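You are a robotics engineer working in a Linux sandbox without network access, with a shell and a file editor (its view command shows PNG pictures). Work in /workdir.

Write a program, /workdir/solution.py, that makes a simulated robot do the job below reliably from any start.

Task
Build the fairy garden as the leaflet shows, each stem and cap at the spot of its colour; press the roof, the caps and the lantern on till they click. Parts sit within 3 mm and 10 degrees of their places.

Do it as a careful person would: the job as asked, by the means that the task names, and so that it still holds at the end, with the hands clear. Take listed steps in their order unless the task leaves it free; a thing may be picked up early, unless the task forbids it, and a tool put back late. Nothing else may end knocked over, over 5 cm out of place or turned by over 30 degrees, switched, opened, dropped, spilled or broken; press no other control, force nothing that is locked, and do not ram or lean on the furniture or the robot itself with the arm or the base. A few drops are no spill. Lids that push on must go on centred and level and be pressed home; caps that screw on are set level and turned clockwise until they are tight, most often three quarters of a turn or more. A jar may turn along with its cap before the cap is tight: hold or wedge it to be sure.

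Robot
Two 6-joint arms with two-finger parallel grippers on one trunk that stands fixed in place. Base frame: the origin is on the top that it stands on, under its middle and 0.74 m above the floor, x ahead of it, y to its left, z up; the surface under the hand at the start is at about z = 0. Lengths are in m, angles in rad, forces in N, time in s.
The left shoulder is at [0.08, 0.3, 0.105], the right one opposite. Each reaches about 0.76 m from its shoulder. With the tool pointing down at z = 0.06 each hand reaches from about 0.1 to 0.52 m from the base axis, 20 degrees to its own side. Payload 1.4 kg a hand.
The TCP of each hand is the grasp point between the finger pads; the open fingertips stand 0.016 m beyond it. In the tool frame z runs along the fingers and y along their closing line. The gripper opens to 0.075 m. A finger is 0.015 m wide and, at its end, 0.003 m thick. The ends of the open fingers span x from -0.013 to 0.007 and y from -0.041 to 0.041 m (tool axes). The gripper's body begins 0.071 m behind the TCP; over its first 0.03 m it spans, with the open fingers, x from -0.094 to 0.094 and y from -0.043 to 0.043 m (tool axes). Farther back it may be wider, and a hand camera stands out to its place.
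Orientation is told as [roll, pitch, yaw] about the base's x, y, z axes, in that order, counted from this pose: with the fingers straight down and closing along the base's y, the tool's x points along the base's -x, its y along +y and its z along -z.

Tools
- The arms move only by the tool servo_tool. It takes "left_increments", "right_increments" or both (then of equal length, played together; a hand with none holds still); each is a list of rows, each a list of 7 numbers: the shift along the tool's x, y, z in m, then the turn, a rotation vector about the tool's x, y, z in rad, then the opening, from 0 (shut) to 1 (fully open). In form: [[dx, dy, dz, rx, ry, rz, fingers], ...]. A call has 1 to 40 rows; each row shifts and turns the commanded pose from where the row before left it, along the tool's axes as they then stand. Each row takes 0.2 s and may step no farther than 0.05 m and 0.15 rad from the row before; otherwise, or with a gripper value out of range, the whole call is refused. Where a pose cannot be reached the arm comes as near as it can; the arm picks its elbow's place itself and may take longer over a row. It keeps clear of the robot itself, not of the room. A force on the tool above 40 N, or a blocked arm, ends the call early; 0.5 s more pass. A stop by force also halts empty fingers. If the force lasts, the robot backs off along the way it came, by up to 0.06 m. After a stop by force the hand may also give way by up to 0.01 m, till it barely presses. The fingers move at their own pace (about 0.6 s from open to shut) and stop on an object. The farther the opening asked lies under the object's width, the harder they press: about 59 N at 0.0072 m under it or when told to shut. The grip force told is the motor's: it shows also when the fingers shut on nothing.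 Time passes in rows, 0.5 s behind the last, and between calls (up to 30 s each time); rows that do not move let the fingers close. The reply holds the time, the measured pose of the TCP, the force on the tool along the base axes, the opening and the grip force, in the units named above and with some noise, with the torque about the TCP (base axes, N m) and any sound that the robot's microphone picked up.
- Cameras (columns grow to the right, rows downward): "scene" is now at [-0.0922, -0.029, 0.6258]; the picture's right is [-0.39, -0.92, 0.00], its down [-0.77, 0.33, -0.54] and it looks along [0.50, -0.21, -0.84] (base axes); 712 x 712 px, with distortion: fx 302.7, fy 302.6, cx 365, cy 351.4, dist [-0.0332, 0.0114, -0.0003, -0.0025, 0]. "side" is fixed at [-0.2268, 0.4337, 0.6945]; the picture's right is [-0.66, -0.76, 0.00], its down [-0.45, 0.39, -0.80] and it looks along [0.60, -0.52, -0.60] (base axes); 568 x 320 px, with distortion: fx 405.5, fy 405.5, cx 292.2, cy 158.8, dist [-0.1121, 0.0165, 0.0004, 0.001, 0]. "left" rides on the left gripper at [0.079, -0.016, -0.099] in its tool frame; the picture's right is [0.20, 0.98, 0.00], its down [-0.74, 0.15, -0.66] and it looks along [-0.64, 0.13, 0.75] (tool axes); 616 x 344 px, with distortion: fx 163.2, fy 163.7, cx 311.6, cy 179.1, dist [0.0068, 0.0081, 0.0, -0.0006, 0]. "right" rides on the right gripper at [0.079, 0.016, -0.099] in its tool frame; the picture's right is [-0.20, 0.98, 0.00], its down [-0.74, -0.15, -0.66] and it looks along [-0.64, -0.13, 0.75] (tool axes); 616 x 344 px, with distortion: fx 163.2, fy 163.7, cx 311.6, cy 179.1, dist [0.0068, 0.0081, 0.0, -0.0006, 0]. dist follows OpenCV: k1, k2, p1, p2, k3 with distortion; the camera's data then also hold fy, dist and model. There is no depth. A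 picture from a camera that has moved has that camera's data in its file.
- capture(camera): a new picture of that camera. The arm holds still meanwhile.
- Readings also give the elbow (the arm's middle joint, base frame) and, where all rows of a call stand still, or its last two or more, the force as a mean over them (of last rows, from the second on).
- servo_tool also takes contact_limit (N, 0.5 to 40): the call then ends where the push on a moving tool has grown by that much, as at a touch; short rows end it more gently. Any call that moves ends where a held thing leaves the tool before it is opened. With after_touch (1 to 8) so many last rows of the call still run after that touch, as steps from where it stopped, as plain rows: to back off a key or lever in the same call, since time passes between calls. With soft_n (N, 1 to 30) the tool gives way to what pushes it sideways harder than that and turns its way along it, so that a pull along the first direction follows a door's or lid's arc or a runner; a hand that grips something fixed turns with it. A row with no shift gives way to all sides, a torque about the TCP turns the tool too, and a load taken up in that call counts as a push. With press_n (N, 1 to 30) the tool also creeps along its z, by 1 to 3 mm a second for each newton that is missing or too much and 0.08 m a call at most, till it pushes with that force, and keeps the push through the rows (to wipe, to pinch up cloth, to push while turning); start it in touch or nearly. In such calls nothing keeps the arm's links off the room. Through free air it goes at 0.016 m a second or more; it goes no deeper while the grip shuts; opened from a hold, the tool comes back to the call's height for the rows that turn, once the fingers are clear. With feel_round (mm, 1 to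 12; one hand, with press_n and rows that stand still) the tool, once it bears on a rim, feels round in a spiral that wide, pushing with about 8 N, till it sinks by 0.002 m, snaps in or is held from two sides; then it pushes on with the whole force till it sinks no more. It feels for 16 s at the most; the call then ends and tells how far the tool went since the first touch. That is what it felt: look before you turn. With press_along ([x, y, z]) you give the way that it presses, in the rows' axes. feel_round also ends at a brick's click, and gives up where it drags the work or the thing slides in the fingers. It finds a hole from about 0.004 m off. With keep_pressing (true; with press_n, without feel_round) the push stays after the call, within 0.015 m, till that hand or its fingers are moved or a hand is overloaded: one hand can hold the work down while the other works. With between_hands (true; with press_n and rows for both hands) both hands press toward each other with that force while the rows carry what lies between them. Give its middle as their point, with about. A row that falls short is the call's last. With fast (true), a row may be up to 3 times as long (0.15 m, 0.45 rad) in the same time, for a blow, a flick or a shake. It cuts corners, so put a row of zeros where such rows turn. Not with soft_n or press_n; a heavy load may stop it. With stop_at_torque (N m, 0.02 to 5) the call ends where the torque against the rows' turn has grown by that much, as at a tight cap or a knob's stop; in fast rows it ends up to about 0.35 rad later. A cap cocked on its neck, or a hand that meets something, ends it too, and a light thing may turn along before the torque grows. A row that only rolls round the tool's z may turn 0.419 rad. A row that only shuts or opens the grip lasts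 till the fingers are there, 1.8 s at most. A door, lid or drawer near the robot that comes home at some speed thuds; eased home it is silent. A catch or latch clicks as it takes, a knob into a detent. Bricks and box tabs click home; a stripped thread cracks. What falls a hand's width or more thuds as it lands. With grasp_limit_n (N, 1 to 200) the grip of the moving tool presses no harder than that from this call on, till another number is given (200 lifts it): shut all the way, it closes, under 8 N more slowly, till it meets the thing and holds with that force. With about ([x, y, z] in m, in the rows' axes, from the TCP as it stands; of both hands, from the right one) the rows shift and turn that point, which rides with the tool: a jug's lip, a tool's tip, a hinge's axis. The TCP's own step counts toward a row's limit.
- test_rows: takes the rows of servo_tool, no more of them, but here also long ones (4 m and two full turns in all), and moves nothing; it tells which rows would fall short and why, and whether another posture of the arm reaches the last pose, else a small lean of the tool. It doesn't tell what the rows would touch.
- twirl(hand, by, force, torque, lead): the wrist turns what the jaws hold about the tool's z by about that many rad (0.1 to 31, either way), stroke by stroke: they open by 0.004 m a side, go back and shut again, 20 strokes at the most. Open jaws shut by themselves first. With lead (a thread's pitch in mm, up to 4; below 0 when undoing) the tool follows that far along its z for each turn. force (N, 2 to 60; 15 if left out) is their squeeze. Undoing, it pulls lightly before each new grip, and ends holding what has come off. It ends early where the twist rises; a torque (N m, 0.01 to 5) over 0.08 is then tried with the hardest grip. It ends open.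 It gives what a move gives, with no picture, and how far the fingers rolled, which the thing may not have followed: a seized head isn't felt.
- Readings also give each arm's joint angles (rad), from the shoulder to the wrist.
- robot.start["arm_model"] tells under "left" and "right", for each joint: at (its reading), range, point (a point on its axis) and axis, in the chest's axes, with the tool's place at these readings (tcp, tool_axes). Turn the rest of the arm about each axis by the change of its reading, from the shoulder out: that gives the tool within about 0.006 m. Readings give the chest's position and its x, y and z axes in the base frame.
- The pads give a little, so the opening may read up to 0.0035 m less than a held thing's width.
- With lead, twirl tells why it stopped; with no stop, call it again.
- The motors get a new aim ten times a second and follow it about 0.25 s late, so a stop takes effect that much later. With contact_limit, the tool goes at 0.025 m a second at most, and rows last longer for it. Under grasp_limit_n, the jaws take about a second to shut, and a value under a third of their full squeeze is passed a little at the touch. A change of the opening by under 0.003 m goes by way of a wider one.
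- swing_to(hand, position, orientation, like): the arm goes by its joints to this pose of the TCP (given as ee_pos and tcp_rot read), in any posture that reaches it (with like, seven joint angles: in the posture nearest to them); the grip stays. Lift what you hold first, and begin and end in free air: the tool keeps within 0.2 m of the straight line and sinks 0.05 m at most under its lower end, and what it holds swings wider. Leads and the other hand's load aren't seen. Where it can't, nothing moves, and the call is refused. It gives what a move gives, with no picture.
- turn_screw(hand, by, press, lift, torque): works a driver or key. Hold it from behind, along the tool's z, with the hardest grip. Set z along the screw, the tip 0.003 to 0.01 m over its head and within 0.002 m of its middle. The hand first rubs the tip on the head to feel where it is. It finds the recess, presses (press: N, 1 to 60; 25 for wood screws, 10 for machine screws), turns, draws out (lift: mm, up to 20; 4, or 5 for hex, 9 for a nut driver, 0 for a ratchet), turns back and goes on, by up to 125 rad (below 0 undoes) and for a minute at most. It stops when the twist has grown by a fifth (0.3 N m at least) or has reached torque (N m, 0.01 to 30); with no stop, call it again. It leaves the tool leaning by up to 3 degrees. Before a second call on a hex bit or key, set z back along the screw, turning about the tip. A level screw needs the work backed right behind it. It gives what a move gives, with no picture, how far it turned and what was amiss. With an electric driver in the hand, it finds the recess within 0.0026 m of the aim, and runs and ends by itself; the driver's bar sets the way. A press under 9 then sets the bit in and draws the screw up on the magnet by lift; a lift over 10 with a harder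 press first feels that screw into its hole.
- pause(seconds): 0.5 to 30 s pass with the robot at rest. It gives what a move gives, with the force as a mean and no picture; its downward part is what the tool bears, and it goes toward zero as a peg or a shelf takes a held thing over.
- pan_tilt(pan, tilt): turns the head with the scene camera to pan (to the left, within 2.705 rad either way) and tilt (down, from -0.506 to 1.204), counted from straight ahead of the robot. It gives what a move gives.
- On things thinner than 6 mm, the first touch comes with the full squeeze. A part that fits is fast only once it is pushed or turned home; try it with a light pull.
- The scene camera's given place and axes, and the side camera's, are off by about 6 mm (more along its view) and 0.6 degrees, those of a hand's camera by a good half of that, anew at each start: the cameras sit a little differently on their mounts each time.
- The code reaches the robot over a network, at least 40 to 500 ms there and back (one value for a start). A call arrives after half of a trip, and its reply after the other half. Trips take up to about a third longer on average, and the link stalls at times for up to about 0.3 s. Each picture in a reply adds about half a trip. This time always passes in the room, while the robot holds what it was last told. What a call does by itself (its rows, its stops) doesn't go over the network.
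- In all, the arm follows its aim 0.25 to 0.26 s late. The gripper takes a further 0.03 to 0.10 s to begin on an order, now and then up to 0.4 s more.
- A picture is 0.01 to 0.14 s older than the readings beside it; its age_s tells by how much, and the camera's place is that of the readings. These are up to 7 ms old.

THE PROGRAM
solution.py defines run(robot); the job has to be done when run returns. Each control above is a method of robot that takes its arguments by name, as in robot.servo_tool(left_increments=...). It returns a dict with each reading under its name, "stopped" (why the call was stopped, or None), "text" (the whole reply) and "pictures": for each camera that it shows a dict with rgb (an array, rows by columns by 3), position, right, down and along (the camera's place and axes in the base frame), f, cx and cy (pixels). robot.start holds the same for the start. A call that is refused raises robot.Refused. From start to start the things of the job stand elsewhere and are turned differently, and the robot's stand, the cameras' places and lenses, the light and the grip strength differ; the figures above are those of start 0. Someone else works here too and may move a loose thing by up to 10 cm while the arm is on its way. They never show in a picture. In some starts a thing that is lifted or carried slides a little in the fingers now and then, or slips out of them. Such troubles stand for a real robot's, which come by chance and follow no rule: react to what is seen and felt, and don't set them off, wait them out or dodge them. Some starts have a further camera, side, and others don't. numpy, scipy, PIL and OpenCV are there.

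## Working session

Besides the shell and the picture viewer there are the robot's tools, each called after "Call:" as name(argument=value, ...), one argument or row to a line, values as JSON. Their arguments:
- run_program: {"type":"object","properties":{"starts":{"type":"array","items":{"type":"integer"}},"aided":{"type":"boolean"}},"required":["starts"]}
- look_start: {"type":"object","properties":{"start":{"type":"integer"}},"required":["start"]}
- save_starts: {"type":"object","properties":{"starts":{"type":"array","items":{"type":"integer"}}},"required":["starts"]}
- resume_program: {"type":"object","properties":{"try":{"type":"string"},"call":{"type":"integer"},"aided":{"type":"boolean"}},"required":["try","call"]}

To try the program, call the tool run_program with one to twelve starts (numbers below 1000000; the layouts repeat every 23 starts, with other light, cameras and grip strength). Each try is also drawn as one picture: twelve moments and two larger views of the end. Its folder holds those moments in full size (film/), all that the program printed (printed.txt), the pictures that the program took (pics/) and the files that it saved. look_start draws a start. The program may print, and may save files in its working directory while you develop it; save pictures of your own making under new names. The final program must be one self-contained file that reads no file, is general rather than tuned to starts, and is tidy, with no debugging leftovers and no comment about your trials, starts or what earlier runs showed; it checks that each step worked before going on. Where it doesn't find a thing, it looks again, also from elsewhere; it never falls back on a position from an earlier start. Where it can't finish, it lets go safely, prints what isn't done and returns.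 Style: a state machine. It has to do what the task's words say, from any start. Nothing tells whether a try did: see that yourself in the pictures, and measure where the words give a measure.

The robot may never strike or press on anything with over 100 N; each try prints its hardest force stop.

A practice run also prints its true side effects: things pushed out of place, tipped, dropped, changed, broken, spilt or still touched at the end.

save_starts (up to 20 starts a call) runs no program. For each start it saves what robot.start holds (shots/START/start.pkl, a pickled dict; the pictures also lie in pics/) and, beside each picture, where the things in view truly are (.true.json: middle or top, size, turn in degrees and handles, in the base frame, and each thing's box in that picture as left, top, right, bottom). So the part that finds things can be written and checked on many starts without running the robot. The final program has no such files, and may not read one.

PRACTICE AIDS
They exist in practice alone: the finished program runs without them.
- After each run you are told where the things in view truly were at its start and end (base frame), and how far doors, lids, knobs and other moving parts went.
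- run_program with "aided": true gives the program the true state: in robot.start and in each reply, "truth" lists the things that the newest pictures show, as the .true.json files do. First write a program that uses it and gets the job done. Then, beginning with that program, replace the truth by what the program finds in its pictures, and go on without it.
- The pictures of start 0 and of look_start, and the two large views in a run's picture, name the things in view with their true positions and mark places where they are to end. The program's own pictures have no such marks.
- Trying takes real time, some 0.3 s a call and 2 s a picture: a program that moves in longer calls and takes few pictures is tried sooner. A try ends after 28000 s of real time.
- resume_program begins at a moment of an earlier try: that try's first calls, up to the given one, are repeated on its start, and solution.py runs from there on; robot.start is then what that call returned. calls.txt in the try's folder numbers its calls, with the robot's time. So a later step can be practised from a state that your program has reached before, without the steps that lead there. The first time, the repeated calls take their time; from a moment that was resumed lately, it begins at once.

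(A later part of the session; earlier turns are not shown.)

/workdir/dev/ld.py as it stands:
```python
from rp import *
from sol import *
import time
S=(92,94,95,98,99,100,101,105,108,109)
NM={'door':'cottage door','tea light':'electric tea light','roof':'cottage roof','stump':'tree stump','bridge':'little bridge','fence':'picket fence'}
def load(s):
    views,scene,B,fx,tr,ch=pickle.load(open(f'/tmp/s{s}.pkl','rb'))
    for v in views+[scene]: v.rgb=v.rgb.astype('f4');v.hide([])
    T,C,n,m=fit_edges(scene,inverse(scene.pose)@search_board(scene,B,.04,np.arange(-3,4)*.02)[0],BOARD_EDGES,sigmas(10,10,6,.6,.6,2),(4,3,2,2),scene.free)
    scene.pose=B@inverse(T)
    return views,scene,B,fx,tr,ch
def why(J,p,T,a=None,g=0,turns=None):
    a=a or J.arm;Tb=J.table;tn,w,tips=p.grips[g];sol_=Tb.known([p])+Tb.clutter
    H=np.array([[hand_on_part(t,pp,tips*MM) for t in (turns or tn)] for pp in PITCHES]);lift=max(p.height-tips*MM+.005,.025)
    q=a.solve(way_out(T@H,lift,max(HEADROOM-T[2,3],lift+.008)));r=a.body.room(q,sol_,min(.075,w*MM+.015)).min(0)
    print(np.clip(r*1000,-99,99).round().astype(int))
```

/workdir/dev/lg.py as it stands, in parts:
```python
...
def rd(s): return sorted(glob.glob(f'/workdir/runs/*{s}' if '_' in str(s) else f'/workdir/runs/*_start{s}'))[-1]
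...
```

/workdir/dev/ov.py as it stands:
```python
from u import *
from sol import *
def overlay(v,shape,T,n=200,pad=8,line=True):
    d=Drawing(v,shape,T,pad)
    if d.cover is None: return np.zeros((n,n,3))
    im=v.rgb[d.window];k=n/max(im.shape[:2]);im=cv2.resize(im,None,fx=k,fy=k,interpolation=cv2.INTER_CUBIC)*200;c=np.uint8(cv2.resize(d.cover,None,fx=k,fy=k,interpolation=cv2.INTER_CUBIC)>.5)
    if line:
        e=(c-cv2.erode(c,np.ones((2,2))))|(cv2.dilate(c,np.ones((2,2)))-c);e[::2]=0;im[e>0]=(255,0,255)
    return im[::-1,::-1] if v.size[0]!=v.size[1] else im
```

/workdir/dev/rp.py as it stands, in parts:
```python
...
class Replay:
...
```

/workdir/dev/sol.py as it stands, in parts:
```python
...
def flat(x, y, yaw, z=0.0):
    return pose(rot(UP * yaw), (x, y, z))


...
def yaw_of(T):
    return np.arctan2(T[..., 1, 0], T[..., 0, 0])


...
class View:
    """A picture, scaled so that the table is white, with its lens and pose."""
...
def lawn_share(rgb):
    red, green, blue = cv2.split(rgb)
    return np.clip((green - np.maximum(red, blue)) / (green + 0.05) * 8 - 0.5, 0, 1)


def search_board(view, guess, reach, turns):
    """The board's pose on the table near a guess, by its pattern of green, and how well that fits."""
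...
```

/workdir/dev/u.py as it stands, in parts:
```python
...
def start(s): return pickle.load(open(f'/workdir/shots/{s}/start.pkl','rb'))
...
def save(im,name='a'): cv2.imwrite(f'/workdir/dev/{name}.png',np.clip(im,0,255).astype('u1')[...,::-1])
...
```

Call:
run_program(
  starts=[138,139,140,141,142,143,144,146,147,148,149,151],
  aided=true,
)

```text
start 138: the program ran to its end; ended at 1070 s after 670 calls; force stops 0; side effects: none; picture: runs/019_start138/film.png
truly, at the start (base frame, m): garden base middle [0.327, -0.189, 0.015], turned -78.0 degrees; electric tea light middle [0.139, -0.073, 0.017], turned -102.0 degrees; lower storey middle [0.286, 0.013, 0.023], turned -90.0 degrees; upper storey middle [0.38, 0.015, 0.019], turned -90.0 degrees; chimney pot middle [0.44, 0.014, 0.01], turned -62.0 degrees; cottage door middle [0.213, 0.12, 0.025], turned -99.0 degrees; picket fence middle [0.253, 0.113, 0.021], turned -99.0 degrees; picket fence middle [0.292, 0.107, 0.021], turned -99.0 degrees; picket fence middle [0.332, 0.101, 0.021], turned -99.0 degrees; tall stem middle [0.38, -0.407, 0.03], turned -107.0 degrees; medium stem middle [0.406, -0.474, 0.023], turned -66.0 degrees; short stem middle [0.419, -0.525, 0.016], turned -106.0 degrees; lamp post middle [0.428, -0.388, 0.033], turned -85.0 degrees; tree stump middle [0.489, -0.52, 0.01], turned -89.0 degrees; little bridge middle [0.151, -0.373, 0.016], turned -98.0 degrees; cottage roof middle [0.462, 0.111, 0.032], turned -76.0 degrees
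truly, at the end (base frame, m): garden base middle [0.327, -0.189, 0.015], turned -78.0 degrees; electric tea light middle [0.346, -0.108, 0.037], turned -136.0 degrees; lower storey middle [0.347, -0.108, 0.043], turned -76.0 degrees; upper storey middle [0.347, -0.108, 0.078], turned -76.0 degrees; chimney pot middle [0.346, -0.108, 0.156], turned -45.0 degrees; cottage door middle [0.313, -0.116, 0.033], turned -79.0 degrees; picket fence middle [0.233, -0.105, 0.029], turned -78.0 degrees; picket fence middle [0.245, -0.16, 0.029], turned -78.0 degrees; picket fence middle [0.267, -0.265, 0.029], turned 101.0 degrees; tall stem middle [0.392, -0.229, 0.05], turned -81.0 degrees; medium stem middle [0.401, -0.288, 0.043], turned -39.0 degrees; short stem middle [0.343, -0.296, 0.036], turned -94.0 degrees; lamp post middle [0.273, -0.08, 0.053], turned 46.0 degrees; tree stump middle [0.291, -0.313, 0.03], turned -78.0 degrees; little bridge middle [0.298, -0.208, 0.029], turned -79.0 degrees; cottage roof middle [0.347, -0.108, 0.122], turned -94.0 degrees
the garden is built
cpu 30 calls 671

start 139: the program ran to its end; ended at 1208 s after 651 calls; force stops 0; side effects: none; picture: runs/019_start139/film.png
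truly, at the start (base frame, m): garden base middle [0.259, -0.284, 0.015], turned -91.0 degrees; electric tea light middle [0.182, -0.09, 0.017], turned -99.0 degrees; lower storey middle [0.28, -0.095, 0.023], turned -92.0 degrees; upper storey middle [0.361, -0.091, 0.019], turned -115.0 degrees; chimney pot middle [0.45, -0.098, 0.01], turned -93.0 degrees; cottage door middle [0.232, -0.001, 0.025], turned -81.0 degrees; picket fence middle [0.272, 0.005, 0.021], turned -81.0 degrees; picket fence middle [0.311, 0.011, 0.021], turned -81.0 degrees; picket fence middle [0.351, 0.017, 0.021], turned -81.0 degrees; tall stem middle [0.37, -0.489, 0.03], turned -127.0 degrees; medium stem middle [0.403, -0.535, 0.023], turned -95.0 degrees; short stem middle [0.362, -0.637, 0.016], turned -128.0 degrees; lamp post middle [0.423, -0.384, 0.033], turned -59.0 degrees; tree stump middle [0.497, -0.555, 0.01], turned -98.0 degrees; little bridge middle [0.109, -0.478, 0.016], turned -95.0 degrees; cottage roof middle [0.431, 0.023, 0.032], turned -96.0 degrees
truly, at the end (base frame, m): garden base middle [0.259, -0.284, 0.015], turned -91.0 degrees; electric tea light middle [0.297, -0.21, 0.037], turned -130.0 degrees; lower storey middle [0.297, -0.21, 0.043], turned -89.0 degrees; upper storey middle [0.297, -0.209, 0.078], turned -89.0 degrees; chimney pot middle [0.298, -0.209, 0.156], turned -32.0 degrees; cottage door middle [0.262, -0.208, 0.033], turned -91.0 degrees; picket fence middle [0.186, -0.236, 0.029], turned -91.0 degrees; picket fence middle [0.187, -0.18, 0.029], turned -91.0 degrees; picket fence middle [0.183, -0.343, 0.029], turned 89.0 degrees; tall stem middle [0.314, -0.337, 0.05], turned -100.0 degrees; medium stem middle [0.308, -0.397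, 0.043], turned -84.0 degrees; short stem middle [0.25, -0.391, 0.036], turned -84.0 degrees; lamp post middle [0.232, -0.165, 0.053], turned 61.0 degrees; tree stump middle [0.196, -0.396, 0.03], turned -131.0 degrees; little bridge middle [0.226, -0.295, 0.029], turned -92.0 degrees; cottage roof middle [0.297, -0.209, 0.122], turned -110.0 degrees
chimney pot: not gripped
the garden is built
cpu 33 calls 652

start 140: the program ran to its end; ended at 11 s after 8 calls; force stops 0; side effects: none; picture: runs/019_start140/film.png
truly, at the start (base frame, m): garden base middle [0.293, -0.344, 0.015], turned -86.0 degrees; electric tea light middle [0.208, -0.131, 0.017], turned -113.0 degrees; lower storey middle [0.287, -0.139, 0.023], turned -84.0 degrees; upper storey middle [0.391, -0.146, 0.019], turned -98.0 degrees; chimney pot middle [0.392, -0.056, 0.01], turned -92.0 degrees; cottage door middle [0.227, -0.044, 0.025], turned -94.0 degrees; picket fence middle [0.267, -0.046, 0.021], turned -94.0 degrees; picket fence middle [0.307, -0.049, 0.021], turned -94.0 degrees; picket fence middle [0.347, -0.051, 0.021], turned -94.0 degrees; tall stem middle [0.44, -0.43, 0.03], turned -64.0 degrees; medium stem middle [0.44, -0.495, 0.023], turned -98.0 degrees; short stem middle [0.393, -0.588, 0.016], turned -87.0 degrees; lamp post middle [0.501, -0.558, 0.033], turned -114.0 degrees; tree stump middle [0.477, -0.692, 0.01], turned -127.0 degrees; little bridge middle [0.129, -0.518, 0.016], turned -68.0 degrees; cottage roof middle [0.471, -0.027, 0.032], turned -89.0 degrees
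truly, at the end (base frame, m): garden base middle [0.293, -0.344, 0.015], turned -86.0 degrees; electric tea light middle [0.208, -0.131, 0.017], turned -113.0 degrees; lower storey middle [0.287, -0.139, 0.023], turned -84.0 degrees; upper storey middle [0.391, -0.146, 0.019], turned -98.0 degrees; chimney pot middle [0.392, -0.056, 0.01], turned -92.0 degrees; cottage door middle [0.227, -0.044, 0.025], turned -94.0 degrees; picket fence middle [0.267, -0.046, 0.021], turned -94.0 degrees; picket fence middle [0.307, -0.049, 0.021], turned -94.0 degrees; picket fence middle [0.347, -0.051, 0.021], turned -94.0 degrees; tall stem middle [0.44, -0.43, 0.03], turned -64.0 degrees; medium stem middle [0.44, -0.495, 0.023], turned -98.0 degrees; short stem middle [0.393, -0.588, 0.016], turned -87.0 degrees; lamp post middle [0.501, -0.558, 0.033], turned -114.0 degrees; tree stump middle [0.477, -0.692, 0.01], turned -127.0 degrees; little bridge middle [0.129, -0.518, 0.016], turned -68.0 degrees; cottage roof middle [0.471, -0.027, 0.032], turned -89.0 degrees
not done: door, tea light, lower storey, upper storey, roof, chimney pot, lamp post, tall stem, medium stem, short stem, lantern, purple cap, yellow cap, blue cap, stump, bridge, fence, fence, fence
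cpu 3 calls 9

start 141: the program ran to its end; ended at 1389 s after 901 calls; force stops 0; side effects: none; picture: runs/019_start141/film.png
truly, at the start (base frame, m): garden base middle [0.307, -0.083, 0.015], turned -83.0 degrees; electric tea light middle [0.138, -0.017, 0.017], turned -118.0 degrees; lower storey middle [0.275, 0.122, 0.023], turned -88.0 degrees; upper storey middle [0.348, 0.14, 0.019], turned -91.0 degrees; chimney pot middle [0.474, 0.13, 0.01], turned -90.0 degrees; cottage door middle [0.161, 0.206, 0.025], turned -91.0 degrees; picket fence middle [0.201, 0.206, 0.021], turned -91.0 degrees; picket fence middle [0.241, 0.205, 0.021], turned -91.0 degrees; picket fence middle [0.281, 0.204, 0.021], turned -91.0 degrees; tall stem middle [0.463, -0.198, 0.03], turned -64.0 degrees; medium stem middle [0.315, -0.386, 0.023], turned -117.0 degrees; short stem middle [0.367, -0.431, 0.016], turned -81.0 degrees; lamp post middle [0.363, -0.347, 0.033], turned -126.0 degrees; tree stump middle [0.441, -0.422, 0.01], turned -64.0 degrees; little bridge middle [0.144, -0.355, 0.016], turned -115.0 degrees; cottage roof middle [0.545, 0.181, 0.032], turned -85.0 degrees
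truly, at the end (base frame, m): garden base middle [0.307, -0.083, 0.015], turned -83.0 degrees; electric tea light middle [0.334, -0.004, 0.037], turned -66.0 degrees; lower storey middle [0.441, -0.344, 0.023], turned 24.0 degrees; upper storey middle [0.348, 0.14, 0.019], turned -91.0 degrees; chimney pot middle [0.474, 0.13, 0.01], turned -90.0 degrees; cottage door middle [0.3, -0.009, 0.033], turned -83.0 degrees; picket fence middle [0.229, -0.047, 0.029], turned -83.0 degrees; picket fence middle [0.222, 0.009, 0.029], turned -83.0 degrees; picket fence middle [0.242, -0.154, 0.029], turned 98.0 degrees; tall stem middle [0.37, -0.128, 0.05], turned -56.0 degrees; medium stem middle [0.373, -0.188, 0.043], turned -81.0 degrees; short stem middle [0.315, -0.191, 0.036], turned -18.0 degrees; lamp post middle [0.263, 0.03, 0.053], turned -59.0 degrees; tree stump middle [0.262, -0.204, 0.03], turned -47.0 degrees; little bridge middle [0.277, -0.1, 0.029], turned -83.0 degrees; cottage roof middle [0.545, 0.181, 0.032], turned -85.0 degrees
lower storey: stopped in row 13 (left hand): the held thing left the tool; the commanded pose is now the measured one
lower storey: it doesn't go in
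short stem: not gripped
not done: lower storey, upper storey, roof, chimney pot
cpu 62 calls 902

start 142: the program ran to its end; ended at 1170 s after 693 calls; force stops 0; side effects: none; picture: runs/019_start142/film.png
truly, at the start (base frame, m): garden base middle [0.347, -0.288, 0.015], turned -91.0 degrees; electric tea light middle [0.101, -0.147, 0.017], turned -118.0 degrees; lower storey middle [0.31, -0.101, 0.023], turned -89.0 degrees; upper storey middle [0.4, -0.097, 0.019], turned -79.0 degrees; chimney pot middle [0.457, -0.077, 0.01], turned -92.0 degrees; cottage door middle [0.205, 0.01, 0.025], turned -94.0 degrees; picket fence middle [0.244, 0.007, 0.021], turned -94.0 degrees; picket fence middle [0.284, 0.004, 0.021], turned -94.0 degrees; picket fence middle [0.324, 0.001, 0.021], turned -94.0 degrees; tall stem middle [0.265, -0.485, 0.03], turned -53.0 degrees; medium stem middle [0.362, -0.527, 0.023], turned -108.0 degrees; short stem middle [0.315, -0.577, 0.016], turned -114.0 degrees; lamp post middle [0.448, -0.492, 0.033], turned -107.0 degrees; tree stump middle [0.572, -0.584, 0.01], turned -122.0 degrees; little bridge middle [0.172, -0.522, 0.016], turned -77.0 degrees; cottage roof middle [0.436, 0.023, 0.032], turned -79.0 degrees
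truly, at the end (base frame, m): garden base middle [0.347, -0.288, 0.015], turned -91.0 degrees; electric tea light middle [0.384, -0.213, 0.037], turned 174.0 degrees; lower storey middle [0.384, -0.213, 0.043], turned -92.0 degrees; upper storey middle [0.384, -0.213, 0.078], turned -90.0 degrees; chimney pot middle [0.384, -0.213, 0.156], turned -107.0 degrees; cottage door middle [0.349, -0.213, 0.033], turned -91.0 degrees; picket fence middle [0.274, -0.185, 0.029], turned -91.0 degrees; picket fence middle [0.272, -0.348, 0.029], turned 89.0 degrees; picket fence middle [0.273, -0.241, 0.029], turned -91.0 degrees; tall stem middle [0.403, -0.341, 0.05], turned -6.0 degrees; medium stem middle [0.397, -0.401, 0.043], turned -91.0 degrees; short stem middle [0.34, -0.396, 0.036], turned -86.0 degrees; lamp post middle [0.319, -0.169, 0.053], turned 103.0 degrees; tree stump middle [0.285, -0.401, 0.03], turned -123.0 degrees; little bridge middle [0.315, -0.3, 0.029], turned -91.0 degrees; cottage roof middle [0.384, -0.213, 0.122], turned -109.0 degrees
tea light: not gripped
the garden is built
cpu 31 calls 694

start 143: the program ran to its end; ended at 1605 s after 864 calls; force stops 0; side effects: none; picture: runs/019_start143/film.png
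truly, at the start (base frame, m): garden base middle [0.346, -0.195, 0.015], turned -79.0 degrees; electric tea light middle [0.181, -0.082, 0.017], turned -85.0 degrees; lower storey middle [0.31, 0.056, 0.023], turned -91.0 degrees; upper storey middle [0.397, 0.025, 0.019], turned -99.0 degrees; chimney pot middle [0.405, 0.089, 0.01], turned -72.0 degrees; cottage door middle [0.131, 0.114, 0.025], turned -90.0 degrees; picket fence middle [0.171, 0.114, 0.021], turned -90.0 degrees; picket fence middle [0.211, 0.114, 0.021], turned -90.0 degrees; picket fence middle [0.251, 0.114, 0.021], turned -90.0 degrees; tall stem middle [0.386, -0.388, 0.03], turned -116.0 degrees; medium stem middle [0.343, -0.455, 0.023], turned -123.0 degrees; short stem middle [0.356, -0.509, 0.016], turned -88.0 degrees; lamp post middle [0.45, -0.411, 0.033], turned -98.0 degrees; tree stump middle [0.429, -0.505, 0.01], turned -63.0 degrees; little bridge middle [0.17, -0.401, 0.016], turned -77.0 degrees; cottage roof middle [0.542, 0.088, 0.032], turned -72.0 degrees
truly, at the end (base frame, m): garden base middle [0.392, -0.217, 0.015], turned -78.0 degrees; electric tea light middle [0.412, -0.136, 0.037], turned -119.0 degrees; lower storey middle [0.413, -0.137, 0.043], turned -77.0 degrees; upper storey middle [0.413, -0.136, 0.078], turned -77.0 degrees; chimney pot middle [0.413, -0.136, 0.156], turned -87.0 degrees; cottage door middle [0.378, -0.144, 0.033], turned -78.0 degrees; picket fence middle [0.31, -0.188, 0.029], turned -78.0 degrees; picket fence middle [0.298, -0.134, 0.029], turned -78.0 degrees; picket fence middle [0.252, 0.114, 0.021], turned -91.0 degrees; tall stem middle [0.458, -0.257, 0.05], turned -106.0 degrees; medium stem middle [0.466, -0.316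, 0.043], turned -97.0 degrees; short stem middle [0.409, -0.325, 0.036], turned -63.0 degrees; lamp post middle [0.338, -0.108, 0.053], turned 82.0 degrees; tree stump middle [0.357, -0.341, 0.03], turned -38.0 degrees; little bridge middle [0.363, -0.235, 0.029], turned -78.0 degrees; cottage roof middle [0.413, -0.136, 0.122], turned -89.0 degrees
upper storey: it has slid in the fingers
blue cap: stopped in row 6 (right hand): the arm was blocked; the commanded pose is now the measured one
fence: no way to grip it
fence: not gripped
fence: the arm was held up
fence: the arm was held up
fence: no way to grip it
fence: not gripped
fence: no way to grip it
fence: no way to grip it
fence: not gripped
fence: the fingers don't get round it
fence: not gripped
fence: no way to grip it
fence: no way to grip it
fence: not gripped
not done: fence
cpu 79 calls 865

start 144: the program ran to its end; ended at 1324 s after 835 calls; force stops 0; side effects: none; picture: runs/019_start144/film.png
truly, at the start (base frame, m): garden base middle [0.288, -0.086, 0.015], turned -89.0 degrees; electric tea light middle [0.215, 0.094, 0.017], turned -98.0 degrees; lower storey middle [0.29, 0.115, 0.023], turned -56.0 degrees; upper storey middle [0.384, 0.108, 0.019], turned -109.0 degrees; chimney pot middle [0.43, 0.039, 0.01], turned -116.0 degrees; cottage door middle [0.196, 0.212, 0.025], turned -87.0 degrees; picket fence middle [0.236, 0.214, 0.021], turned -87.0 degrees; picket fence middle [0.276, 0.216, 0.021], turned -87.0 degrees; picket fence middle [0.316, 0.218, 0.021], turned -87.0 degrees; tall stem middle [0.433, -0.208, 0.03], turned -92.0 degrees; medium stem middle [0.401, -0.32, 0.023], turned -60.0 degrees; short stem middle [0.414, -0.453, 0.016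], turned -95.0 degrees; lamp post middle [0.393, -0.271, 0.033], turned -64.0 degrees; tree stump middle [0.489, -0.432, 0.01], turned -54.0 degrees; little bridge middle [0.165, -0.355, 0.016], turned -65.0 degrees; cottage roof middle [0.442, 0.224, 0.032], turned -99.0 degrees
truly, at the end (base frame, m): garden base middle [0.288, -0.086, 0.015], turned -89.0 degrees; electric tea light middle [0.323, -0.01, 0.037], turned -67.0 degrees; lower storey middle [0.324, -0.01, 0.043], turned -90.0 degrees; upper storey middle [0.323, -0.01, 0.078], turned -89.0 degrees; chimney pot middle [0.324, -0.011, 0.156], turned -129.0 degrees; cottage door middle [0.286, -0.012, 0.032], turned -89.0 degrees; picket fence middle [0.213, 0.014, 0.029], turned -89.0 degrees; picket fence middle [0.214, -0.042, 0.029], turned -89.0 degrees; picket fence middle [0.215, -0.149, 0.029], turned -89.0 degrees; tall stem middle [0.345, -0.137, 0.05], turned -75.0 degrees; medium stem middle [0.342, -0.198, 0.043], turned -44.0 degrees; short stem middle [0.284, -0.195, 0.036], turned 14.0 degrees; lamp post middle [0.256, 0.031, 0.053], turned 42.0 degrees; tree stump middle [0.23, -0.202, 0.03], turned -39.0 degrees; little bridge middle [0.256, -0.099, 0.029], turned -88.0 degrees; cottage roof middle [0.323, -0.01, 0.122], turned -143.0 degrees
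the garden is built
cpu 39 calls 836

start 146: the program ran to its end; ended at 938 s after 632 calls; force stops 0; side effects: none; picture: runs/019_start146/film.png
truly, at the start (base frame, m): garden base middle [0.296, -0.247, 0.015], turned -84.0 degrees; electric tea light middle [0.08, -0.105, 0.017], turned -69.0 degrees; lower storey middle [0.239, -0.039, 0.023], turned -82.0 degrees; upper storey middle [0.316, 0.002, 0.019], turned -102.0 degrees; chimney pot middle [0.431, -0.028, 0.01], turned -110.0 degrees; cottage door middle [0.135, 0.047, 0.025], turned -90.0 degrees; picket fence middle [0.175, 0.047, 0.021], turned -90.0 degrees; picket fence middle [0.215, 0.047, 0.021], turned -90.0 degrees; picket fence middle [0.255, 0.047, 0.021], turned -90.0 degrees; tall stem middle [0.351, -0.432, 0.03], turned -68.0 degrees; medium stem middle [0.288, -0.438, 0.023], turned -79.0 degrees; short stem middle [0.327, -0.533, 0.016], turned -66.0 degrees; lamp post middle [0.409, -0.45, 0.033], turned -86.0 degrees; tree stump middle [0.413, -0.562, 0.01], turned -113.0 degrees; little bridge middle [0.066, -0.452, 0.016], turned -86.0 degrees; cottage roof middle [0.415, 0.057, 0.032], turned -76.0 degrees
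truly, at the end (base frame, m): garden base middle [0.296, -0.247, 0.015], turned -84.0 degrees; electric tea light middle [0.324, -0.168, 0.037], turned -125.0 degrees; lower storey middle [0.325, -0.169, 0.043], turned -84.0 degrees; upper storey middle [0.325, -0.169, 0.078], turned -80.0 degrees; chimney pot middle [0.325, -0.168, 0.156], turned -119.0 degrees; cottage door middle [0.289, -0.172, 0.033], turned -84.0 degrees; picket fence middle [0.229, -0.316, 0.029], turned 96.0 degrees; picket fence middle [0.212, -0.153, 0.029], turned -84.0 degrees; picket fence middle [0.218, -0.209, 0.029], turned -83.0 degrees; tall stem middle [0.357, -0.293, 0.05], turned -47.0 degrees; medium stem middle [0.36, -0.353, 0.043], turned -57.0 degrees; short stem middle [0.302, -0.355, 0.036], turned -45.0 degrees; lamp post middle [0.254, -0.133, 0.053], turned -34.0 degrees; tree stump middle [0.249, -0.367, 0.03], turned -138.0 degrees; little bridge middle [0.266, -0.262, 0.029], turned -84.0 degrees; cottage roof middle [0.325, -0.169, 0.122], turned -99.0 degrees
the garden is built
cpu 31 calls 633

start 147: the program ran to its end; ended at 1113 s after 719 calls; force stops 0; side effects: none; picture: runs/019_start147/film.png
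truly, at the start (base frame, m): garden base middle [0.335, -0.39, 0.015], turned -90.0 degrees; electric tea light middle [0.141, -0.323, 0.017], turned -67.0 degrees; lower storey middle [0.297, -0.179, 0.023], turned -70.0 degrees; upper storey middle [0.38, -0.175, 0.019], turned -89.0 degrees; chimney pot middle [0.463, -0.183, 0.01], turned -86.0 degrees; cottage door middle [0.127, -0.092, 0.025], turned -84.0 degrees; picket fence middle [0.167, -0.088, 0.021], turned -84.0 degrees; picket fence middle [0.207, -0.084, 0.021], turned -84.0 degrees; picket fence middle [0.247, -0.079, 0.021], turned -84.0 degrees; tall stem middle [0.364, -0.588, 0.03], turned -82.0 degrees; medium stem middle [0.336, -0.689, 0.023], turned -104.0 degrees; short stem middle [0.257, -0.667, 0.016], turned -112.0 degrees; lamp post middle [0.439, -0.569, 0.033], turned -74.0 degrees; tree stump middle [0.528, -0.691, 0.01], turned -76.0 degrees; little bridge middle [0.129, -0.528, 0.016], turned -85.0 degrees; cottage roof middle [0.39, -0.072, 0.032], turned -92.0 degrees
truly, at the end (base frame, m): garden base middle [0.335, -0.39, 0.015], turned -90.0 degrees; electric tea light middle [0.371, -0.316, 0.037], turned 81.0 degrees; lower storey middle [0.372, -0.315, 0.043], turned -91.0 degrees; upper storey middle [0.372, -0.315, 0.078], turned -89.0 degrees; chimney pot middle [0.372, -0.315, 0.156], turned -159.0 degrees; cottage door middle [0.337, -0.315, 0.033], turned -90.0 degrees; picket fence middle [0.261, -0.452, 0.029], turned 90.0 degrees; picket fence middle [0.261, -0.345, 0.029], turned 91.0 degrees; picket fence middle [0.261, -0.289, 0.029], turned -90.0 degrees; tall stem middle [0.391, -0.442, 0.05], turned -67.0 degrees; medium stem middle [0.387,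 -0.502, 0.043], turned -72.0 degrees; short stem middle [0.33, -0.498, 0.036], turned -97.0 degrees; lamp post middle [0.305, -0.272, 0.053], turned -41.0 degrees; tree stump middle [0.276, -0.504, 0.03], turned -77.0 degrees; little bridge middle [0.303, -0.403, 0.029], turned -90.0 degrees; cottage roof middle [0.372, -0.315, 0.122], turned -122.0 degrees
chimney pot: not gripped
the garden is built
cpu 32 calls 720

start 148: the program ran to its end; ended at 1149 s after 676 calls; force stops 0; side effects: none; picture: runs/019_start148/film.png
truly, at the start (base frame, m): garden base middle [0.267, -0.284, 0.015], turned -93.0 degrees; electric tea light middle [0.102, -0.129, 0.017], turned -114.0 degrees; lower storey middle [0.278, -0.094, 0.023], turned -90.0 degrees; upper storey middle [0.393, -0.083, 0.019], turned -77.0 degrees; chimney pot middle [0.418, -0.203, 0.01], turned -100.0 degrees; cottage door middle [0.211, 0.0, 0.025], turned -86.0 degrees; picket fence middle [0.251, 0.002, 0.021], turned -86.0 degrees; picket fence middle [0.291, 0.005, 0.021], turned -86.0 degrees; picket fence middle [0.331, 0.008, 0.021], turned -86.0 degrees; tall stem middle [0.414, -0.37, 0.03], turned -124.0 degrees; medium stem middle [0.371, -0.497, 0.023], turned -68.0 degrees; short stem middle [0.369, -0.54, 0.016], turned -80.0 degrees; lamp post middle [0.478, -0.478, 0.033], turned -71.0 degrees; tree stump middle [0.456, -0.627, 0.01], turned -120.0 degrees; little bridge middle [0.11, -0.514, 0.016], turned -62.0 degrees; cottage roof middle [0.418, 0.02, 0.032], turned -89.0 degrees
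truly, at the end (base frame, m): garden base middle [0.267, -0.284, 0.015], turned -93.0 degrees; electric tea light middle [0.306, -0.211, 0.037], turned -148.0 degrees; lower storey middle [0.307, -0.211, 0.043], turned -90.0 degrees; upper storey middle [0.306, -0.211, 0.078], turned -90.0 degrees; chimney pot middle [0.306, -0.211, 0.156], turned -58.0 degrees; cottage door middle [0.272, -0.209, 0.033], turned -93.0 degrees; picket fence middle [0.197, -0.179, 0.029], turned -93.0 degrees; picket fence middle [0.195, -0.235, 0.029], turned -93.0 degrees; picket fence middle [0.19, -0.342, 0.029], turned 87.0 degrees; tall stem middle [0.32, -0.338, 0.05], turned -125.0 degrees; medium stem middle [0.314, -0.398, 0.043], turned -38.0 degrees; short stem middle [0.256, -0.392, 0.036], turned -67.0 degrees; lamp post middle [0.242, -0.165, 0.053], turned -75.0 degrees; tree stump middle [0.202, -0.395, 0.03], turned -124.0 degrees; little bridge middle [0.234, -0.295, 0.029], turned -93.0 degrees; cottage roof middle [0.306, -0.211, 0.122], turned -108.0 degrees
the garden is built
cpu 30 calls 677

start 149: the program ran to its end; ended at 1224 s after 649 calls; force stops 0; side effects: none; picture: runs/019_start149/film.png
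truly, at the start (base frame, m): garden base middle [0.273, -0.338, 0.015], turned -94.0 degrees; electric tea light middle [0.189, -0.141, 0.017], turned -112.0 degrees; lower storey middle [0.299, -0.138, 0.023], turned -94.0 degrees; upper storey middle [0.468, -0.265, 0.019], turned -75.0 degrees; chimney pot middle [0.401, -0.199, 0.01], turned -95.0 degrees; cottage door middle [0.196, -0.056, 0.025], turned -91.0 degrees; picket fence middle [0.236, -0.056, 0.021], turned -91.0 degrees; picket fence middle [0.276, -0.057, 0.021], turned -91.0 degrees; picket fence middle [0.316, -0.057, 0.021], turned -91.0 degrees; tall stem middle [0.461, -0.487, 0.03], turned -95.0 degrees; medium stem middle [0.388, -0.603, 0.023], turned -93.0 degrees; short stem middle [0.462, -0.655, 0.016], turned -108.0 degrees; lamp post middle [0.487, -0.535, 0.033], turned -110.0 degrees; tree stump middle [0.514, -0.644, 0.01], turned -117.0 degrees; little bridge middle [0.213, -0.541, 0.016], turned -81.0 degrees; cottage roof middle [0.479, -0.045, 0.032], turned -102.0 degrees
truly, at the end (base frame, m): garden base middle [0.273, -0.338, 0.015], turned -94.0 degrees; electric tea light middle [0.313, -0.265, 0.037], turned -162.0 degrees; lower storey middle [0.314, -0.266, 0.043], turned -92.0 degrees; upper storey middle [0.314, -0.265, 0.078], turned -92.0 degrees; chimney pot middle [0.314, -0.265, 0.156], turned -84.0 degrees; cottage door middle [0.279, -0.263, 0.033], turned -94.0 degrees; picket fence middle [0.204, -0.287, 0.029], turned -94.0 degrees; picket fence middle [0.194, -0.394, 0.029], turned 85.0 degrees; picket fence middle [0.206, -0.231, 0.029], turned -94.0 degrees; tall stem middle [0.325, -0.394, 0.05], turned -97.0 degrees; medium stem middle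 [0.317, -0.453, 0.043], turned -81.0 degrees; short stem middle [0.259, -0.445, 0.036], turned -97.0 degrees; lamp post middle [0.251, -0.218, 0.053], turned 126.0 degrees; tree stump middle [0.205, -0.447, 0.03], turned -106.0 degrees; little bridge middle [0.24, -0.348, 0.029], turned -94.0 degrees; cottage roof middle [0.314, -0.265, 0.122], turned -121.0 degrees
the garden is built
cpu 29 calls 650

start 151: the program ran to its end; ended at 1088 s after 715 calls; force stops 0; side effects: none; picture: runs/019_start151/film.png
truly, at the start (base frame, m): garden base middle [0.319, -0.384, 0.015], turned -82.0 degrees; electric tea light middle [0.221, -0.179, 0.017], turned -106.0 degrees; lower storey middle [0.296, -0.154, 0.023], turned -81.0 degrees; upper storey middle [0.407, -0.177, 0.019], turned -84.0 degrees; chimney pot middle [0.361, -0.12, 0.01], turned -85.0 degrees; cottage door middle [0.092, -0.064, 0.025], turned -104.0 degrees; picket fence middle [0.131, -0.074, 0.021], turned -104.0 degrees; picket fence middle [0.17, -0.083, 0.021], turned -104.0 degrees; picket fence middle [0.209, -0.093, 0.021], turned -104.0 degrees; tall stem middle [0.458, -0.468, 0.03], turned -62.0 degrees; medium stem middle [0.37, -0.626, 0.023], turned -92.0 degrees; short stem middle [0.259, -0.644, 0.016], turned -91.0 degrees; lamp post middle [0.417, -0.598, 0.033], turned -76.0 degrees; tree stump middle [0.421, -0.698, 0.01], turned -102.0 degrees; little bridge middle [0.104, -0.589, 0.016], turned -70.0 degrees; cottage roof middle [0.517, -0.077, 0.032], turned -66.0 degrees
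truly, at the end (base frame, m): garden base middle [0.319, -0.384, 0.015], turned -82.0 degrees; electric tea light middle [0.344, -0.305, 0.037], turned -142.0 degrees; lower storey middle [0.344, -0.304, 0.043], turned -80.0 degrees; upper storey middle [0.344, -0.304, 0.078], turned -82.0 degrees; chimney pot middle [0.344, -0.304, 0.156], turned -120.0 degrees; cottage door middle [0.309, -0.31, 0.033], turned -81.0 degrees; picket fence middle [0.231, -0.293, 0.029], turned 98.0 degrees; picket fence middle [0.254, -0.456, 0.029], turned 98.0 degrees; picket fence middle [0.239, -0.349, 0.029], turned 98.0 degrees; tall stem middle [0.382, -0.427, 0.05], turned -56.0 degrees; medium stem middle [0.386, -0.487, 0.043], turned -83.0 degrees; short stem middle [0.328, -0.492, 0.036], turned -71.0 degrees; lamp post middle [0.272, -0.271, 0.053], turned -39.0 degrees; tree stump middle [0.276, -0.505, 0.03], turned -111.0 degrees; little bridge middle [0.289, -0.401, 0.029], turned -82.0 degrees; cottage roof middle [0.344, -0.304, 0.122], turned -103.0 degrees
fence: no free way
the garden is built
cpu 29 calls 716
```

```bash
cd /workdir && cat runs/019_start140/calls.txt; ls runs/019_start140/pics; cat src/40_findboard.py src/30_view.py; cat dev/job.py dev/pic.py
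```

```text
1 2.4 s pan_tilt
2 2.6 s capture
3 4.7 s pan_tilt
4 4.9 s capture
5 7.3 s pan_tilt
6 7.5 s capture
7 10.4 s pan_tilt
8 10.6 s capture
000_left.json
000_left.png
000_right.json
000_right.png
000_scene.json
000_scene.png
000_side.json
000_side.png
002_scene.json
002_scene.png
004_scene.json
004_scene.png
006_scene.json
006_scene.png
008_scene.json
008_scene.png
def plan_view(view, frame, xs, ys, z, image):
    """An image of the view, redrawn on the grid xs (rows) by ys (columns) of a level plane in a frame."""
    grid = np.stack(np.broadcast_arrays(xs[:, None], ys[None], z), -1)
    points = apply(inverse(view.pose) @ frame, grid)
    return sample(image, np.where(points[..., 2:] > 0.02, view.pixels(points), -9))


def lawn_share(rgb):
    red, green, blue = cv2.split(rgb)
    return np.clip((green - np.maximum(red, blue)) / (green + 0.05) * 8 - 0.5, 0, 1)


def search_board(view, guess, reach, turns):
    """The board's pose on the table near a guess, by its pattern of green, and how well that fits."""
    cell, rim = 2.0, 14
    half = ((BOARD_HALF + rim) / cell).astype(int)
    lawn = np.zeros(2 * half + 1, np.float32)
    for i, (outline, _) in enumerate(board_outlines()):
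        cv2.fillPoly(lawn, [((outline / cell + half)[:, ::-1] * 16).astype(np.int32)], float(i == 0), shift=4)
    lawn = np.where(lawn > 0.5, 0.5, -1.0).astype(np.float32)
    pad = int(reach / MM / cell)
    xs, ys = (np.arange(-n - pad, n + pad + 1) * cell * MM for n in half)
    image = np.dstack([(2 * lawn_share(view.rgb) - 1) * view.free, view.free])
    best = (-np.inf, guess, 0.0)
    for turn in turns:
        frame = guess @ flat(0, 0, turn)
        green, shown = cv2.split(plan_view(view, frame, xs, ys, LAWN * MM, image))
        scores = cv2.matchTemplate(green, lawn, cv2.TM_CCORR)
        i, j = np.unravel_index(scores.argmax(), scores.shape)
        if scores[i, j] > best[0]:
            most = (shown[i:i + len(lawn), j:j + lawn.shape[1]] * abs(lawn)).sum()
            best = scores[i, j], frame @ shift((i - pad) * cell * MM, (j - pad) * cell * MM), scores[i, j] / (most + 50)
    return best[1:]


# ---------------------------------------------------------------- pictures

FAR = 9.0
DAYLIGHT = np.array([0.85, 0.0, 0.0, 0.15])
CONTRAST = np.array([[0.4, 0.4, 0.4], [1.0, -1.0, 0.0], [0.6, 0.6, -1.2]], np.float32).T


class View:
    """A picture, scaled so that the table is white, with its lens and pose."""

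    grids = {}

    def __init__(self, picture, white=None):
        self.rgb = np.asarray(picture["rgb"], np.float32) / 255
        self.focal = np.array([picture["f"], picture.get("fy", picture["f"])])
        self.centre = np.array([picture["cx"], picture["cy"]])
        self.dist = np.array(picture.get("dist", np.zeros(5)), float)
        axes = np.array([picture["right"], picture["down"], picture["along"]]).T
        self.told = pose(Rotation.from_matrix(axes).as_matrix(), picture["position"])
        self.pose = self.told
        self.size = np.array(self.rgb.shape[1::-1])
        self.bare = np.full(self.rgb.shape[:2], FAR, np.float32)
        self.hide([])
        lens = (*self.focal, *self.centre, *self.dist)
        if lens not in self.grids:
            self.grids[lens] = np.float32(self.rays(np.indices(self.size).T))
        self.grid = self.grids[lens]
        self.white = self.table_colour(white)
        self.rgb /= self.white

    def table_colour(self, fallback):
        x, y = np.mgrid[0.0:0.5:0.008, -0.5:0.3:0.008].reshape(2, -1)
        points = apply(inverse(self.pose), np.c_[x, y, 0 * x])
        pixels = self.pixels(points)
        pixels = pixels[self.inside(pixels) & (points[:, 2] > 0.03)].astype(int)
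        colours = self.rgb[pixels[:, 1], pixels[:, 0]]
        colours = colours[(colours.min(1) > 0.76 * colours.max(1)) & (colours.min(1) > 0.32)]
        if len(colours) < 40:
            return np.percentile(self.rgb, 80, axis=(0, 1)).astype(np.float32) if fallback is None else fallback
        level = colours.mean(1, keepdims=True)
        return (np.median(colours / level, axis=0) * np.percentile(level, 70)).astype(np.float32)

    def hide(self, clouds):
        """Notes what stands in the way besides the robot: the hull of each cloud of points."""
        self.depth = self.bare.copy()
        for points in sorted((apply(inverse(self.pose), cloud) for cloud in clouds), key=lambda p: -norm(p.mean(0))):
            if points[:, 2].min() > 0.01:
                hull = cv2.convexHull(np.int32(self.pixels(points) * 16))
                cv2.fillConvexPoly(self.depth, hull, float(points[:, 2].mean()), 8, 4)
        self.depth = np.minimum(self.depth, self.bare)
        self.free = np.float32(self.depth == FAR)

    def pixels(self, points):
        """Pixels of points given in the camera's frame."""
        depth = np.maximum(points[..., 2], 1e-3)
        x, y = points[..., 0] / depth, points[..., 1] / depth
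        k1, k2, p1, p2, k3 = self.dist
        r2 = np.minimum(x * x + y * y, 6.0)
        x, y = np.clip(x, -8, 8), np.clip(y, -8, 8)
        radial = 1 + r2 * (k1 + r2 * (k2 + r2 * k3))
        return np.stack([x * radial + 2 * p1 * x * y + p2 * (r2 + 2 * x * x),
                         y * radial + p1 * (r2 + 2 * y * y) + 2 * p2 * x * y], -1) * self.focal + self.centre

    def project(self, points):
        return self.pixels(apply(inverse(self.pose), points))

    def rays(self, pixels):
        """Directions, in the camera's frame and with unit depth, in which pixels look."""
        pixels = np.asarray(pixels, float)
        rays = np.concatenate([(pixels - self.centre) / self.focal, np.ones(pixels.shape[:-1] + (1,))], -1)
        for _ in range(12):
            rays[..., :2] += 0.7 * (pixels - self.pixels(rays)) / self.focal
        return rays

    def inside(self, pixels, border=0):
        return ((pixels >= border) & (pixels <= self.size - 1 - border)).all(-1)


def sample(image, pixels, border=cv2.BORDER_CONSTANT):
    pixels = np.asarray(pixels, np.float32)
    values = cv2.remap(image, pixels.reshape(len(pixels), -1, 2), None, cv2.INTER_LINEAR, borderMode=border)
    return values.reshape(pixels.shape[:-1] + image.shape[2:])


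def blur(image, sigma):
    return cv2.GaussianBlur(image, (0, 0), sigma)


def motion(view, points, origin, axes):
    """Pixel motion of camera-frame points for a shift along, and a turn about, each of the axes."""
    pixels = view.pixels(points)
    lens = np.stack([(view.pixels(points + d * 1e-5) - pixels) / 1e-5 for d in np.eye(3)], -1)
    turns = np.stack([np.cross(axis, points - origin) for axis in axes.T], -1)
    return np.concatenate([lens @ axes, lens @ turns], -1)


def fit_edges(view, T, edges, spread, reaches, free):
    """Moves a model (pose T in the camera's frame) onto the colour steps along its edges.

    edges: points, their directions, the colour mix that rises across each, and the outline that it
    belongs to (an outline may look a little swollen as a whole).
    Returns the pose, its covariance, and the numbers of matched and of visible points.
    """
    first = T
    swell = np.eye(edges[3].max() + 1)[edges[3]]
    prior = np.eye(6 + swell.shape[1]) / 0.25 ** 2
    prior[:6, :6] = np.linalg.inv(spread)
    result = T, spread, 0, 0
    for reach in reaches:
        points = apply(T, edges[0])
        pixels = view.pixels(points)
        along = view.pixels(points + edges[1] @ T[:3, :3].T * 1e-4) - pixels
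        across = unit(along[:, ::-1] * [-1, 1])
        offsets = np.arange(-reach - 2.5, reach + 2.6, 0.5)
        lines = pixels[:, None] + across[:, None] * offsets[:, None]
        shown = (points[:, 2] > 0.02) & (sample(free, lines).min(1) > 0.99)
        if shown.sum() < 12:
            return T, spread, 0, shown.sum()
        points, across = points[shown], across[shown]
        profile = np.einsum("nkc,nc->nk", sample(view.rgb, lines[shown]), edges[2][shown])
        slope = ndimage.gaussian_filter1d(profile, 1.6, axis=1, order=1, mode="nearest")[:, 3:-3]
        best = slope[:, 1:-1].argmax(1) + 1
        left, peak, right = (slope[np.arange(len(best)), best + k] for k in (-1, 0, 1))
        gap = offsets[3:][best] + 0.25 * (left - right) / np.minimum(left + right - 2 * peak, -1e-6)
        trust = (peak >= np.maximum(left, right)) * np.clip((peak - 0.005) / 0.01, 0, 1)
        gap = np.where(trust > 0, gap, 0)
        J = np.einsum("nc,nck->nk", across, motion(view, points, T[:3, 3], T[:3, :3]))
        J = np.c_[J, swell[shown]]
        drift, change = np.r_[between(first, T), swell[0] * 0], np.zeros(len(prior))
        for scale in np.geomspace(reach / 1.5, max(0.3, reach / 8), 8):
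            weight = trust / (1 + ((gap - J @ change) / scale) ** 2) ** 2 / 0.5 ** 2
            information = J.T @ (J * weight[:, None]) + prior
            change = np.linalg.solve(information, J.T @ (weight * gap) - prior @ drift)
        T = T @ step(change[:6])
        matched = (trust > 0.2) & (abs(gap - J @ change) < 0.7)
        result = T, np.linalg.inv(information)[:6, :6], matched.sum(), shown.sum()
    return result


# the Job of a recorded try at a given call (own code)
from lg import *
import types
def job(s,call,own=True):
    d=rd(s);m=types.ModuleType('m');src=open(d+'/solution.py' if own else '/workdir/dev/sol.py').read().split('# dev tail')[0];exec(compile(src,'m','exec'),m.__dict__)
    R=Replay(d,call+1,strict=True);m.print=lambda *a:None;got={}
    def L(tag,**k):
        if tag=='state': got['J']=sys._getframe(1).f_locals.get('job') or sys._getframe(1).f_locals.get('self')
    m.LOG=L;pic=m.Arm.picture;got['v']=[]
    def p(a): v=pic(a);got['v'].append(v);got['v']=got['v'][:14]+got['v'][14:][-3:];return v
    m.Arm.picture=p
    try: m.run(R)
    except End: pass
    return got['J'],got['v'],m
# pic.py S:call[:camera] ... -> the pictures taken at or before these calls
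from lg import *
def pic(s,call,cam=None):
    d=rd(s);files={c:sorted(glob.glob(f'{d}/pics/*_{c}.png'),key=lambda f:int(f.split('/')[-1].split('_')[0])) for c in('left','right','scene','side')};got=None
    for n,nm,kw,r in records(d):
        if n>call: break
        for c in r['pictures']:
            f=files[c].pop(0)
            if cam in(None,c): got=n,f
    return label(cv2.imread(got[1])[...,::-1],f'{s}:{got[0]}')
if __name__=='__main__':
    A=[a.split(':') for a in sys.argv[1:]];save(grid([pic(a[0],int(a[1]),*a[2:]) for a in A],2))
```

```bash
cd /workdir && cat > dev/t60.py <<'EOF'
from lg import *
import sol
from sol import *
d=rd(140)
R=Replay(d,20,strict=False)
v=View(R.start['pictures']['scene']);print(v.white)
b,s=search_board(v,flat(0.3,-0.1,-np.pi/2),0.4,np.radians(np.arange(-44,45,4)));print(b[:3,3],np.degrees(yaw_of(b)),s)
im=np.asarray(R.start['pictures']['scene']['rgb'])
save(np.hstack([im,np.uint8(np.dstack([lawn_share(v.rgb)]*3)*255)]))
EOF
cd dev && python t60.py; cat lg.py rp.py | head -120
```

```text
[0.4011 0.478  0.4716]
[0.2359 0.0506 0.    ] -102.0 0.15018645
from ld import *
import sys,re
def log(d):
    f=open(d+'/log.pkl','rb');out=[]
    while 1:
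        try: out.append(pickle.load(f))
        except Exception: return out
def mm(A,B):
    v=between(A,B);return '(%.1f %.1f %.1f|%.1f %.1f %.1f)'%(*v[:3]*1000,*np.degrees(v[3:]))
def rd(s): return sorted(glob.glob(f'/workdir/runs/*{s}' if '_' in str(s) else f'/workdir/runs/*_start{s}'))[-1]
def show(d,only=None):
    out='';name=None
    for e in log(d):
        t=e['tag']
        if t=='state': name=e['name'];st=e['state']
        if only and not any(o in str(name) for o in only): continue
        if t=='grip':
            H=e['hold'];out+=f"\n{e['call']} {e['name']} {e['side'][0]} s{e['score']:.0f} p{np.arcsin(H[2,0]):.2f} t{np.degrees(np.arctan2(-H[0,1],H[1,1])):.0f} r{e['rooms'][0]*1e3:.0f}/{e['rooms'][1]*1e3:.0f}"+(' STOP' if e['spot'] is not None else '')
        if t=='review' and (e['quality']<.55 or norm(e['T'][:3,3]-e['old'][:3,3])>.005): out+=f" [rev {e['name']} q{e['quality']:.2f} {norm(e['T'][:3,3]-e['old'][:3,3])*1000:.0f}mm]"
        if t=='grasp' and only: out+=f" G o{e['opening']*1000:.1f}"+mm(e['old'],e['tool'])
        if t=='measure' and only: out+=f" {'L' if e.get('loose') else 'M'}{e['call']} q{e['quality']:.2f}"+mm(e['old']@e['pinch'],e['T']@e['pinch'])
        if t=='probe': out+=f" {e['sunk']*1000:.1f}"+('<%.1f,%.1f>'%tuple(e['landing'][:2]*1000) if only else '')
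        if t=='touch' and only: out+="t(%.1f %.1f %.1f)"%tuple((e['at']-e['lead']*UP)*1000)+f"c{e['chance']:.1f}"
        if t=='press': out+=f" F{e['asked']}/{e['at'][2]*1000:.1f}"+('C' if e['clicked'] else '')
        if t=='seated' and (only or norm(e['at'])>.003 or e.get('chance',1)<.9): out+=" S(%.1f %.1f %.1f)"%tuple(e['at']*1000)+f"c{e.get('chance',0):.1f}"
        if t=='verify' and (only or e['quality']<.6 or norm(between(e['old'],e['T'])[:3])>.002): out+=f" V q{e['quality']:.2f}"+mm(e['old'],e['T'])
        if t=='trouble': out+=f" !{e['call']} {st} {e['text'][:20]}"
    print(d[-12:],out if only else out.replace('\n',' | '))
def replay(d,hook,stop=None,own=True):
    """runs the try's own program on its recording; hook(tag,data,locals,call)"""
    import types
    m=types.ModuleType('m');src=open(d+'/solution.py' if own else '/workdir/dev/sol.py').read().split('# dev tail')[0];exec(compile(src,'m','exec'),m.__dict__)
    R=Replay(d,stop,strict=True);m.print=lambda *a:None
    m.LOG=lambda tag,**k:hook(tag,k,sys._getframe(1).f_locals,R.n-1)
    try: m.run(R)
    except End: pass
from ov import overlay
def label(im,t):
    im=np.ascontiguousarray(np.clip(im,0,255).astype('u1'));cv2.putText(im,str(t),(2,12),0,.42,(255,255,0));return im
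if __name__=='__main__':
    for s in sys.argv[1].split(','): show(rd(s),sys.argv[2:])
# offline: replay of a recorded try, and an ideal fake robot
from u import *
import sol,os
def records(d):
    f=open(d+'/rec.pkl','rb');out=[]
    while 1:
        try: out.append(pickle.load(f))
        except Exception: return out
class End(BaseException): pass
class Replay:
    class Refused(Exception): pass
    def __init__(s,d,stop=None,strict=False):
        s.strict=strict
        s.d=d;s.rec=records(d);s.n=0;s.stop=stop;s.files={c:sorted(glob.glob(f'{d}/pics/*_{c}.png'),key=lambda f:int(f.split('/')[-1].split('_')[0])) for c in('left','right','scene','side')};s.start=s.next('start')
    def next(s,name):
        if s.n>=len(s.rec) or s.n==s.stop: raise End()
        n,nm,kw,r=s.rec[s.n]
        if nm!=name:
            if s.strict: print('diverged at',n,nm,name);raise End()
            if name!='capture': return s.lastr
            s.n+=1;return s.next(name)
        if 'clock' in r and 'left_opening' in r: s.lastr=r
        s.n+=1;r=dict(r);r['pictures']={c:dict(p,rgb=cv2.imread(s.files[c].pop(0))[...,::-1]) for c,p in r['pictures'].items()};return r
    def __getattr__(s,name): return lambda **kw:s.next(name)
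class Fake:
    class Refused(Exception): pass
    def __init__(s,k):
        s.start=start(k);s.r=dict(s.start,stopped=None,text='');s.ch={h:sol.Chain(h,s.start['arm_model'][h]['range']) for h in('left','right')}
        s.T={h:s.ch[h].forward(np.delete(s.start[h+'_joint angles'],2)) for h in s.ch};s.M={h:sol.inverse(s.T[h])@sol.View(s.start['pictures'][h]).told for h in s.ch};s.t=0
    def rep(s):
        for h,T in s.T.items():
            s.r[h+'_joint angles']=np.insert(s.ch[h].backward(T),2,0);s.r[h+'_ee_pos']=T[:3,3];s.r[h+'_tcp_rot']=Rot.from_matrix(T[:3,:3]@sol.TOOL_DOWN).as_euler('xyz')
        return dict(s.r)
    def swing_to(s,hand,position,orientation,like): s.T[hand]=sol.tool_pose(position,*orientation);return s.rep()
    def servo_tool(s,**kw):
        for h in s.T:
            for r in kw.get(h+'_increments',[]): s.T[h]=s.T[h]@sol.step(np.array(r[:6]));s.t+=.2
        s.t+=.8;return s.rep()
    def capture(s,camera):
        p=dict(s.start['pictures'][camera])
        if camera in s.T: C=s.T[camera]@s.M[camera];p.update(position=C[:3,3],right=C[:3,0],down=C[:3,1],along=C[:3,2],rgb=p['rgb']*0+128)
        return dict(pictures={camera:p})
def trace(d,side='right'):
    """per motion call: n, name, options, aims (joint), q before, reply"""
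    rec=records(d);ch=sol.Chain(side,rec[0][3]['arm_model'][side]['range']);out=[];T=None;q0=None
    for n,nm,kw,r in rec:
        if side+'_joint angles' not in r: continue
        q=np.delete(r[side+'_joint angles'],2)
        if nm=='swing_to' and kw['hand']==side: T=sol.tool_pose(kw['position'],*kw['orientation'])
        if nm=='servo_tool' and side+'_increments' in kw:
            A=[]
            for row in kw[side+'_increments']: T=T@sol.step(np.array(row[:6]).round(4));A.append(ch.backward(T))
            out.append(dict(n=n,kw=kw,aims=np.array(A),q0=q0,q=q,r=r,tau=ch.jacobian(q).T@np.r_[r[side+'_contact_force'],r[side+'_moment']]))
        q0=q
    return out,ch
```

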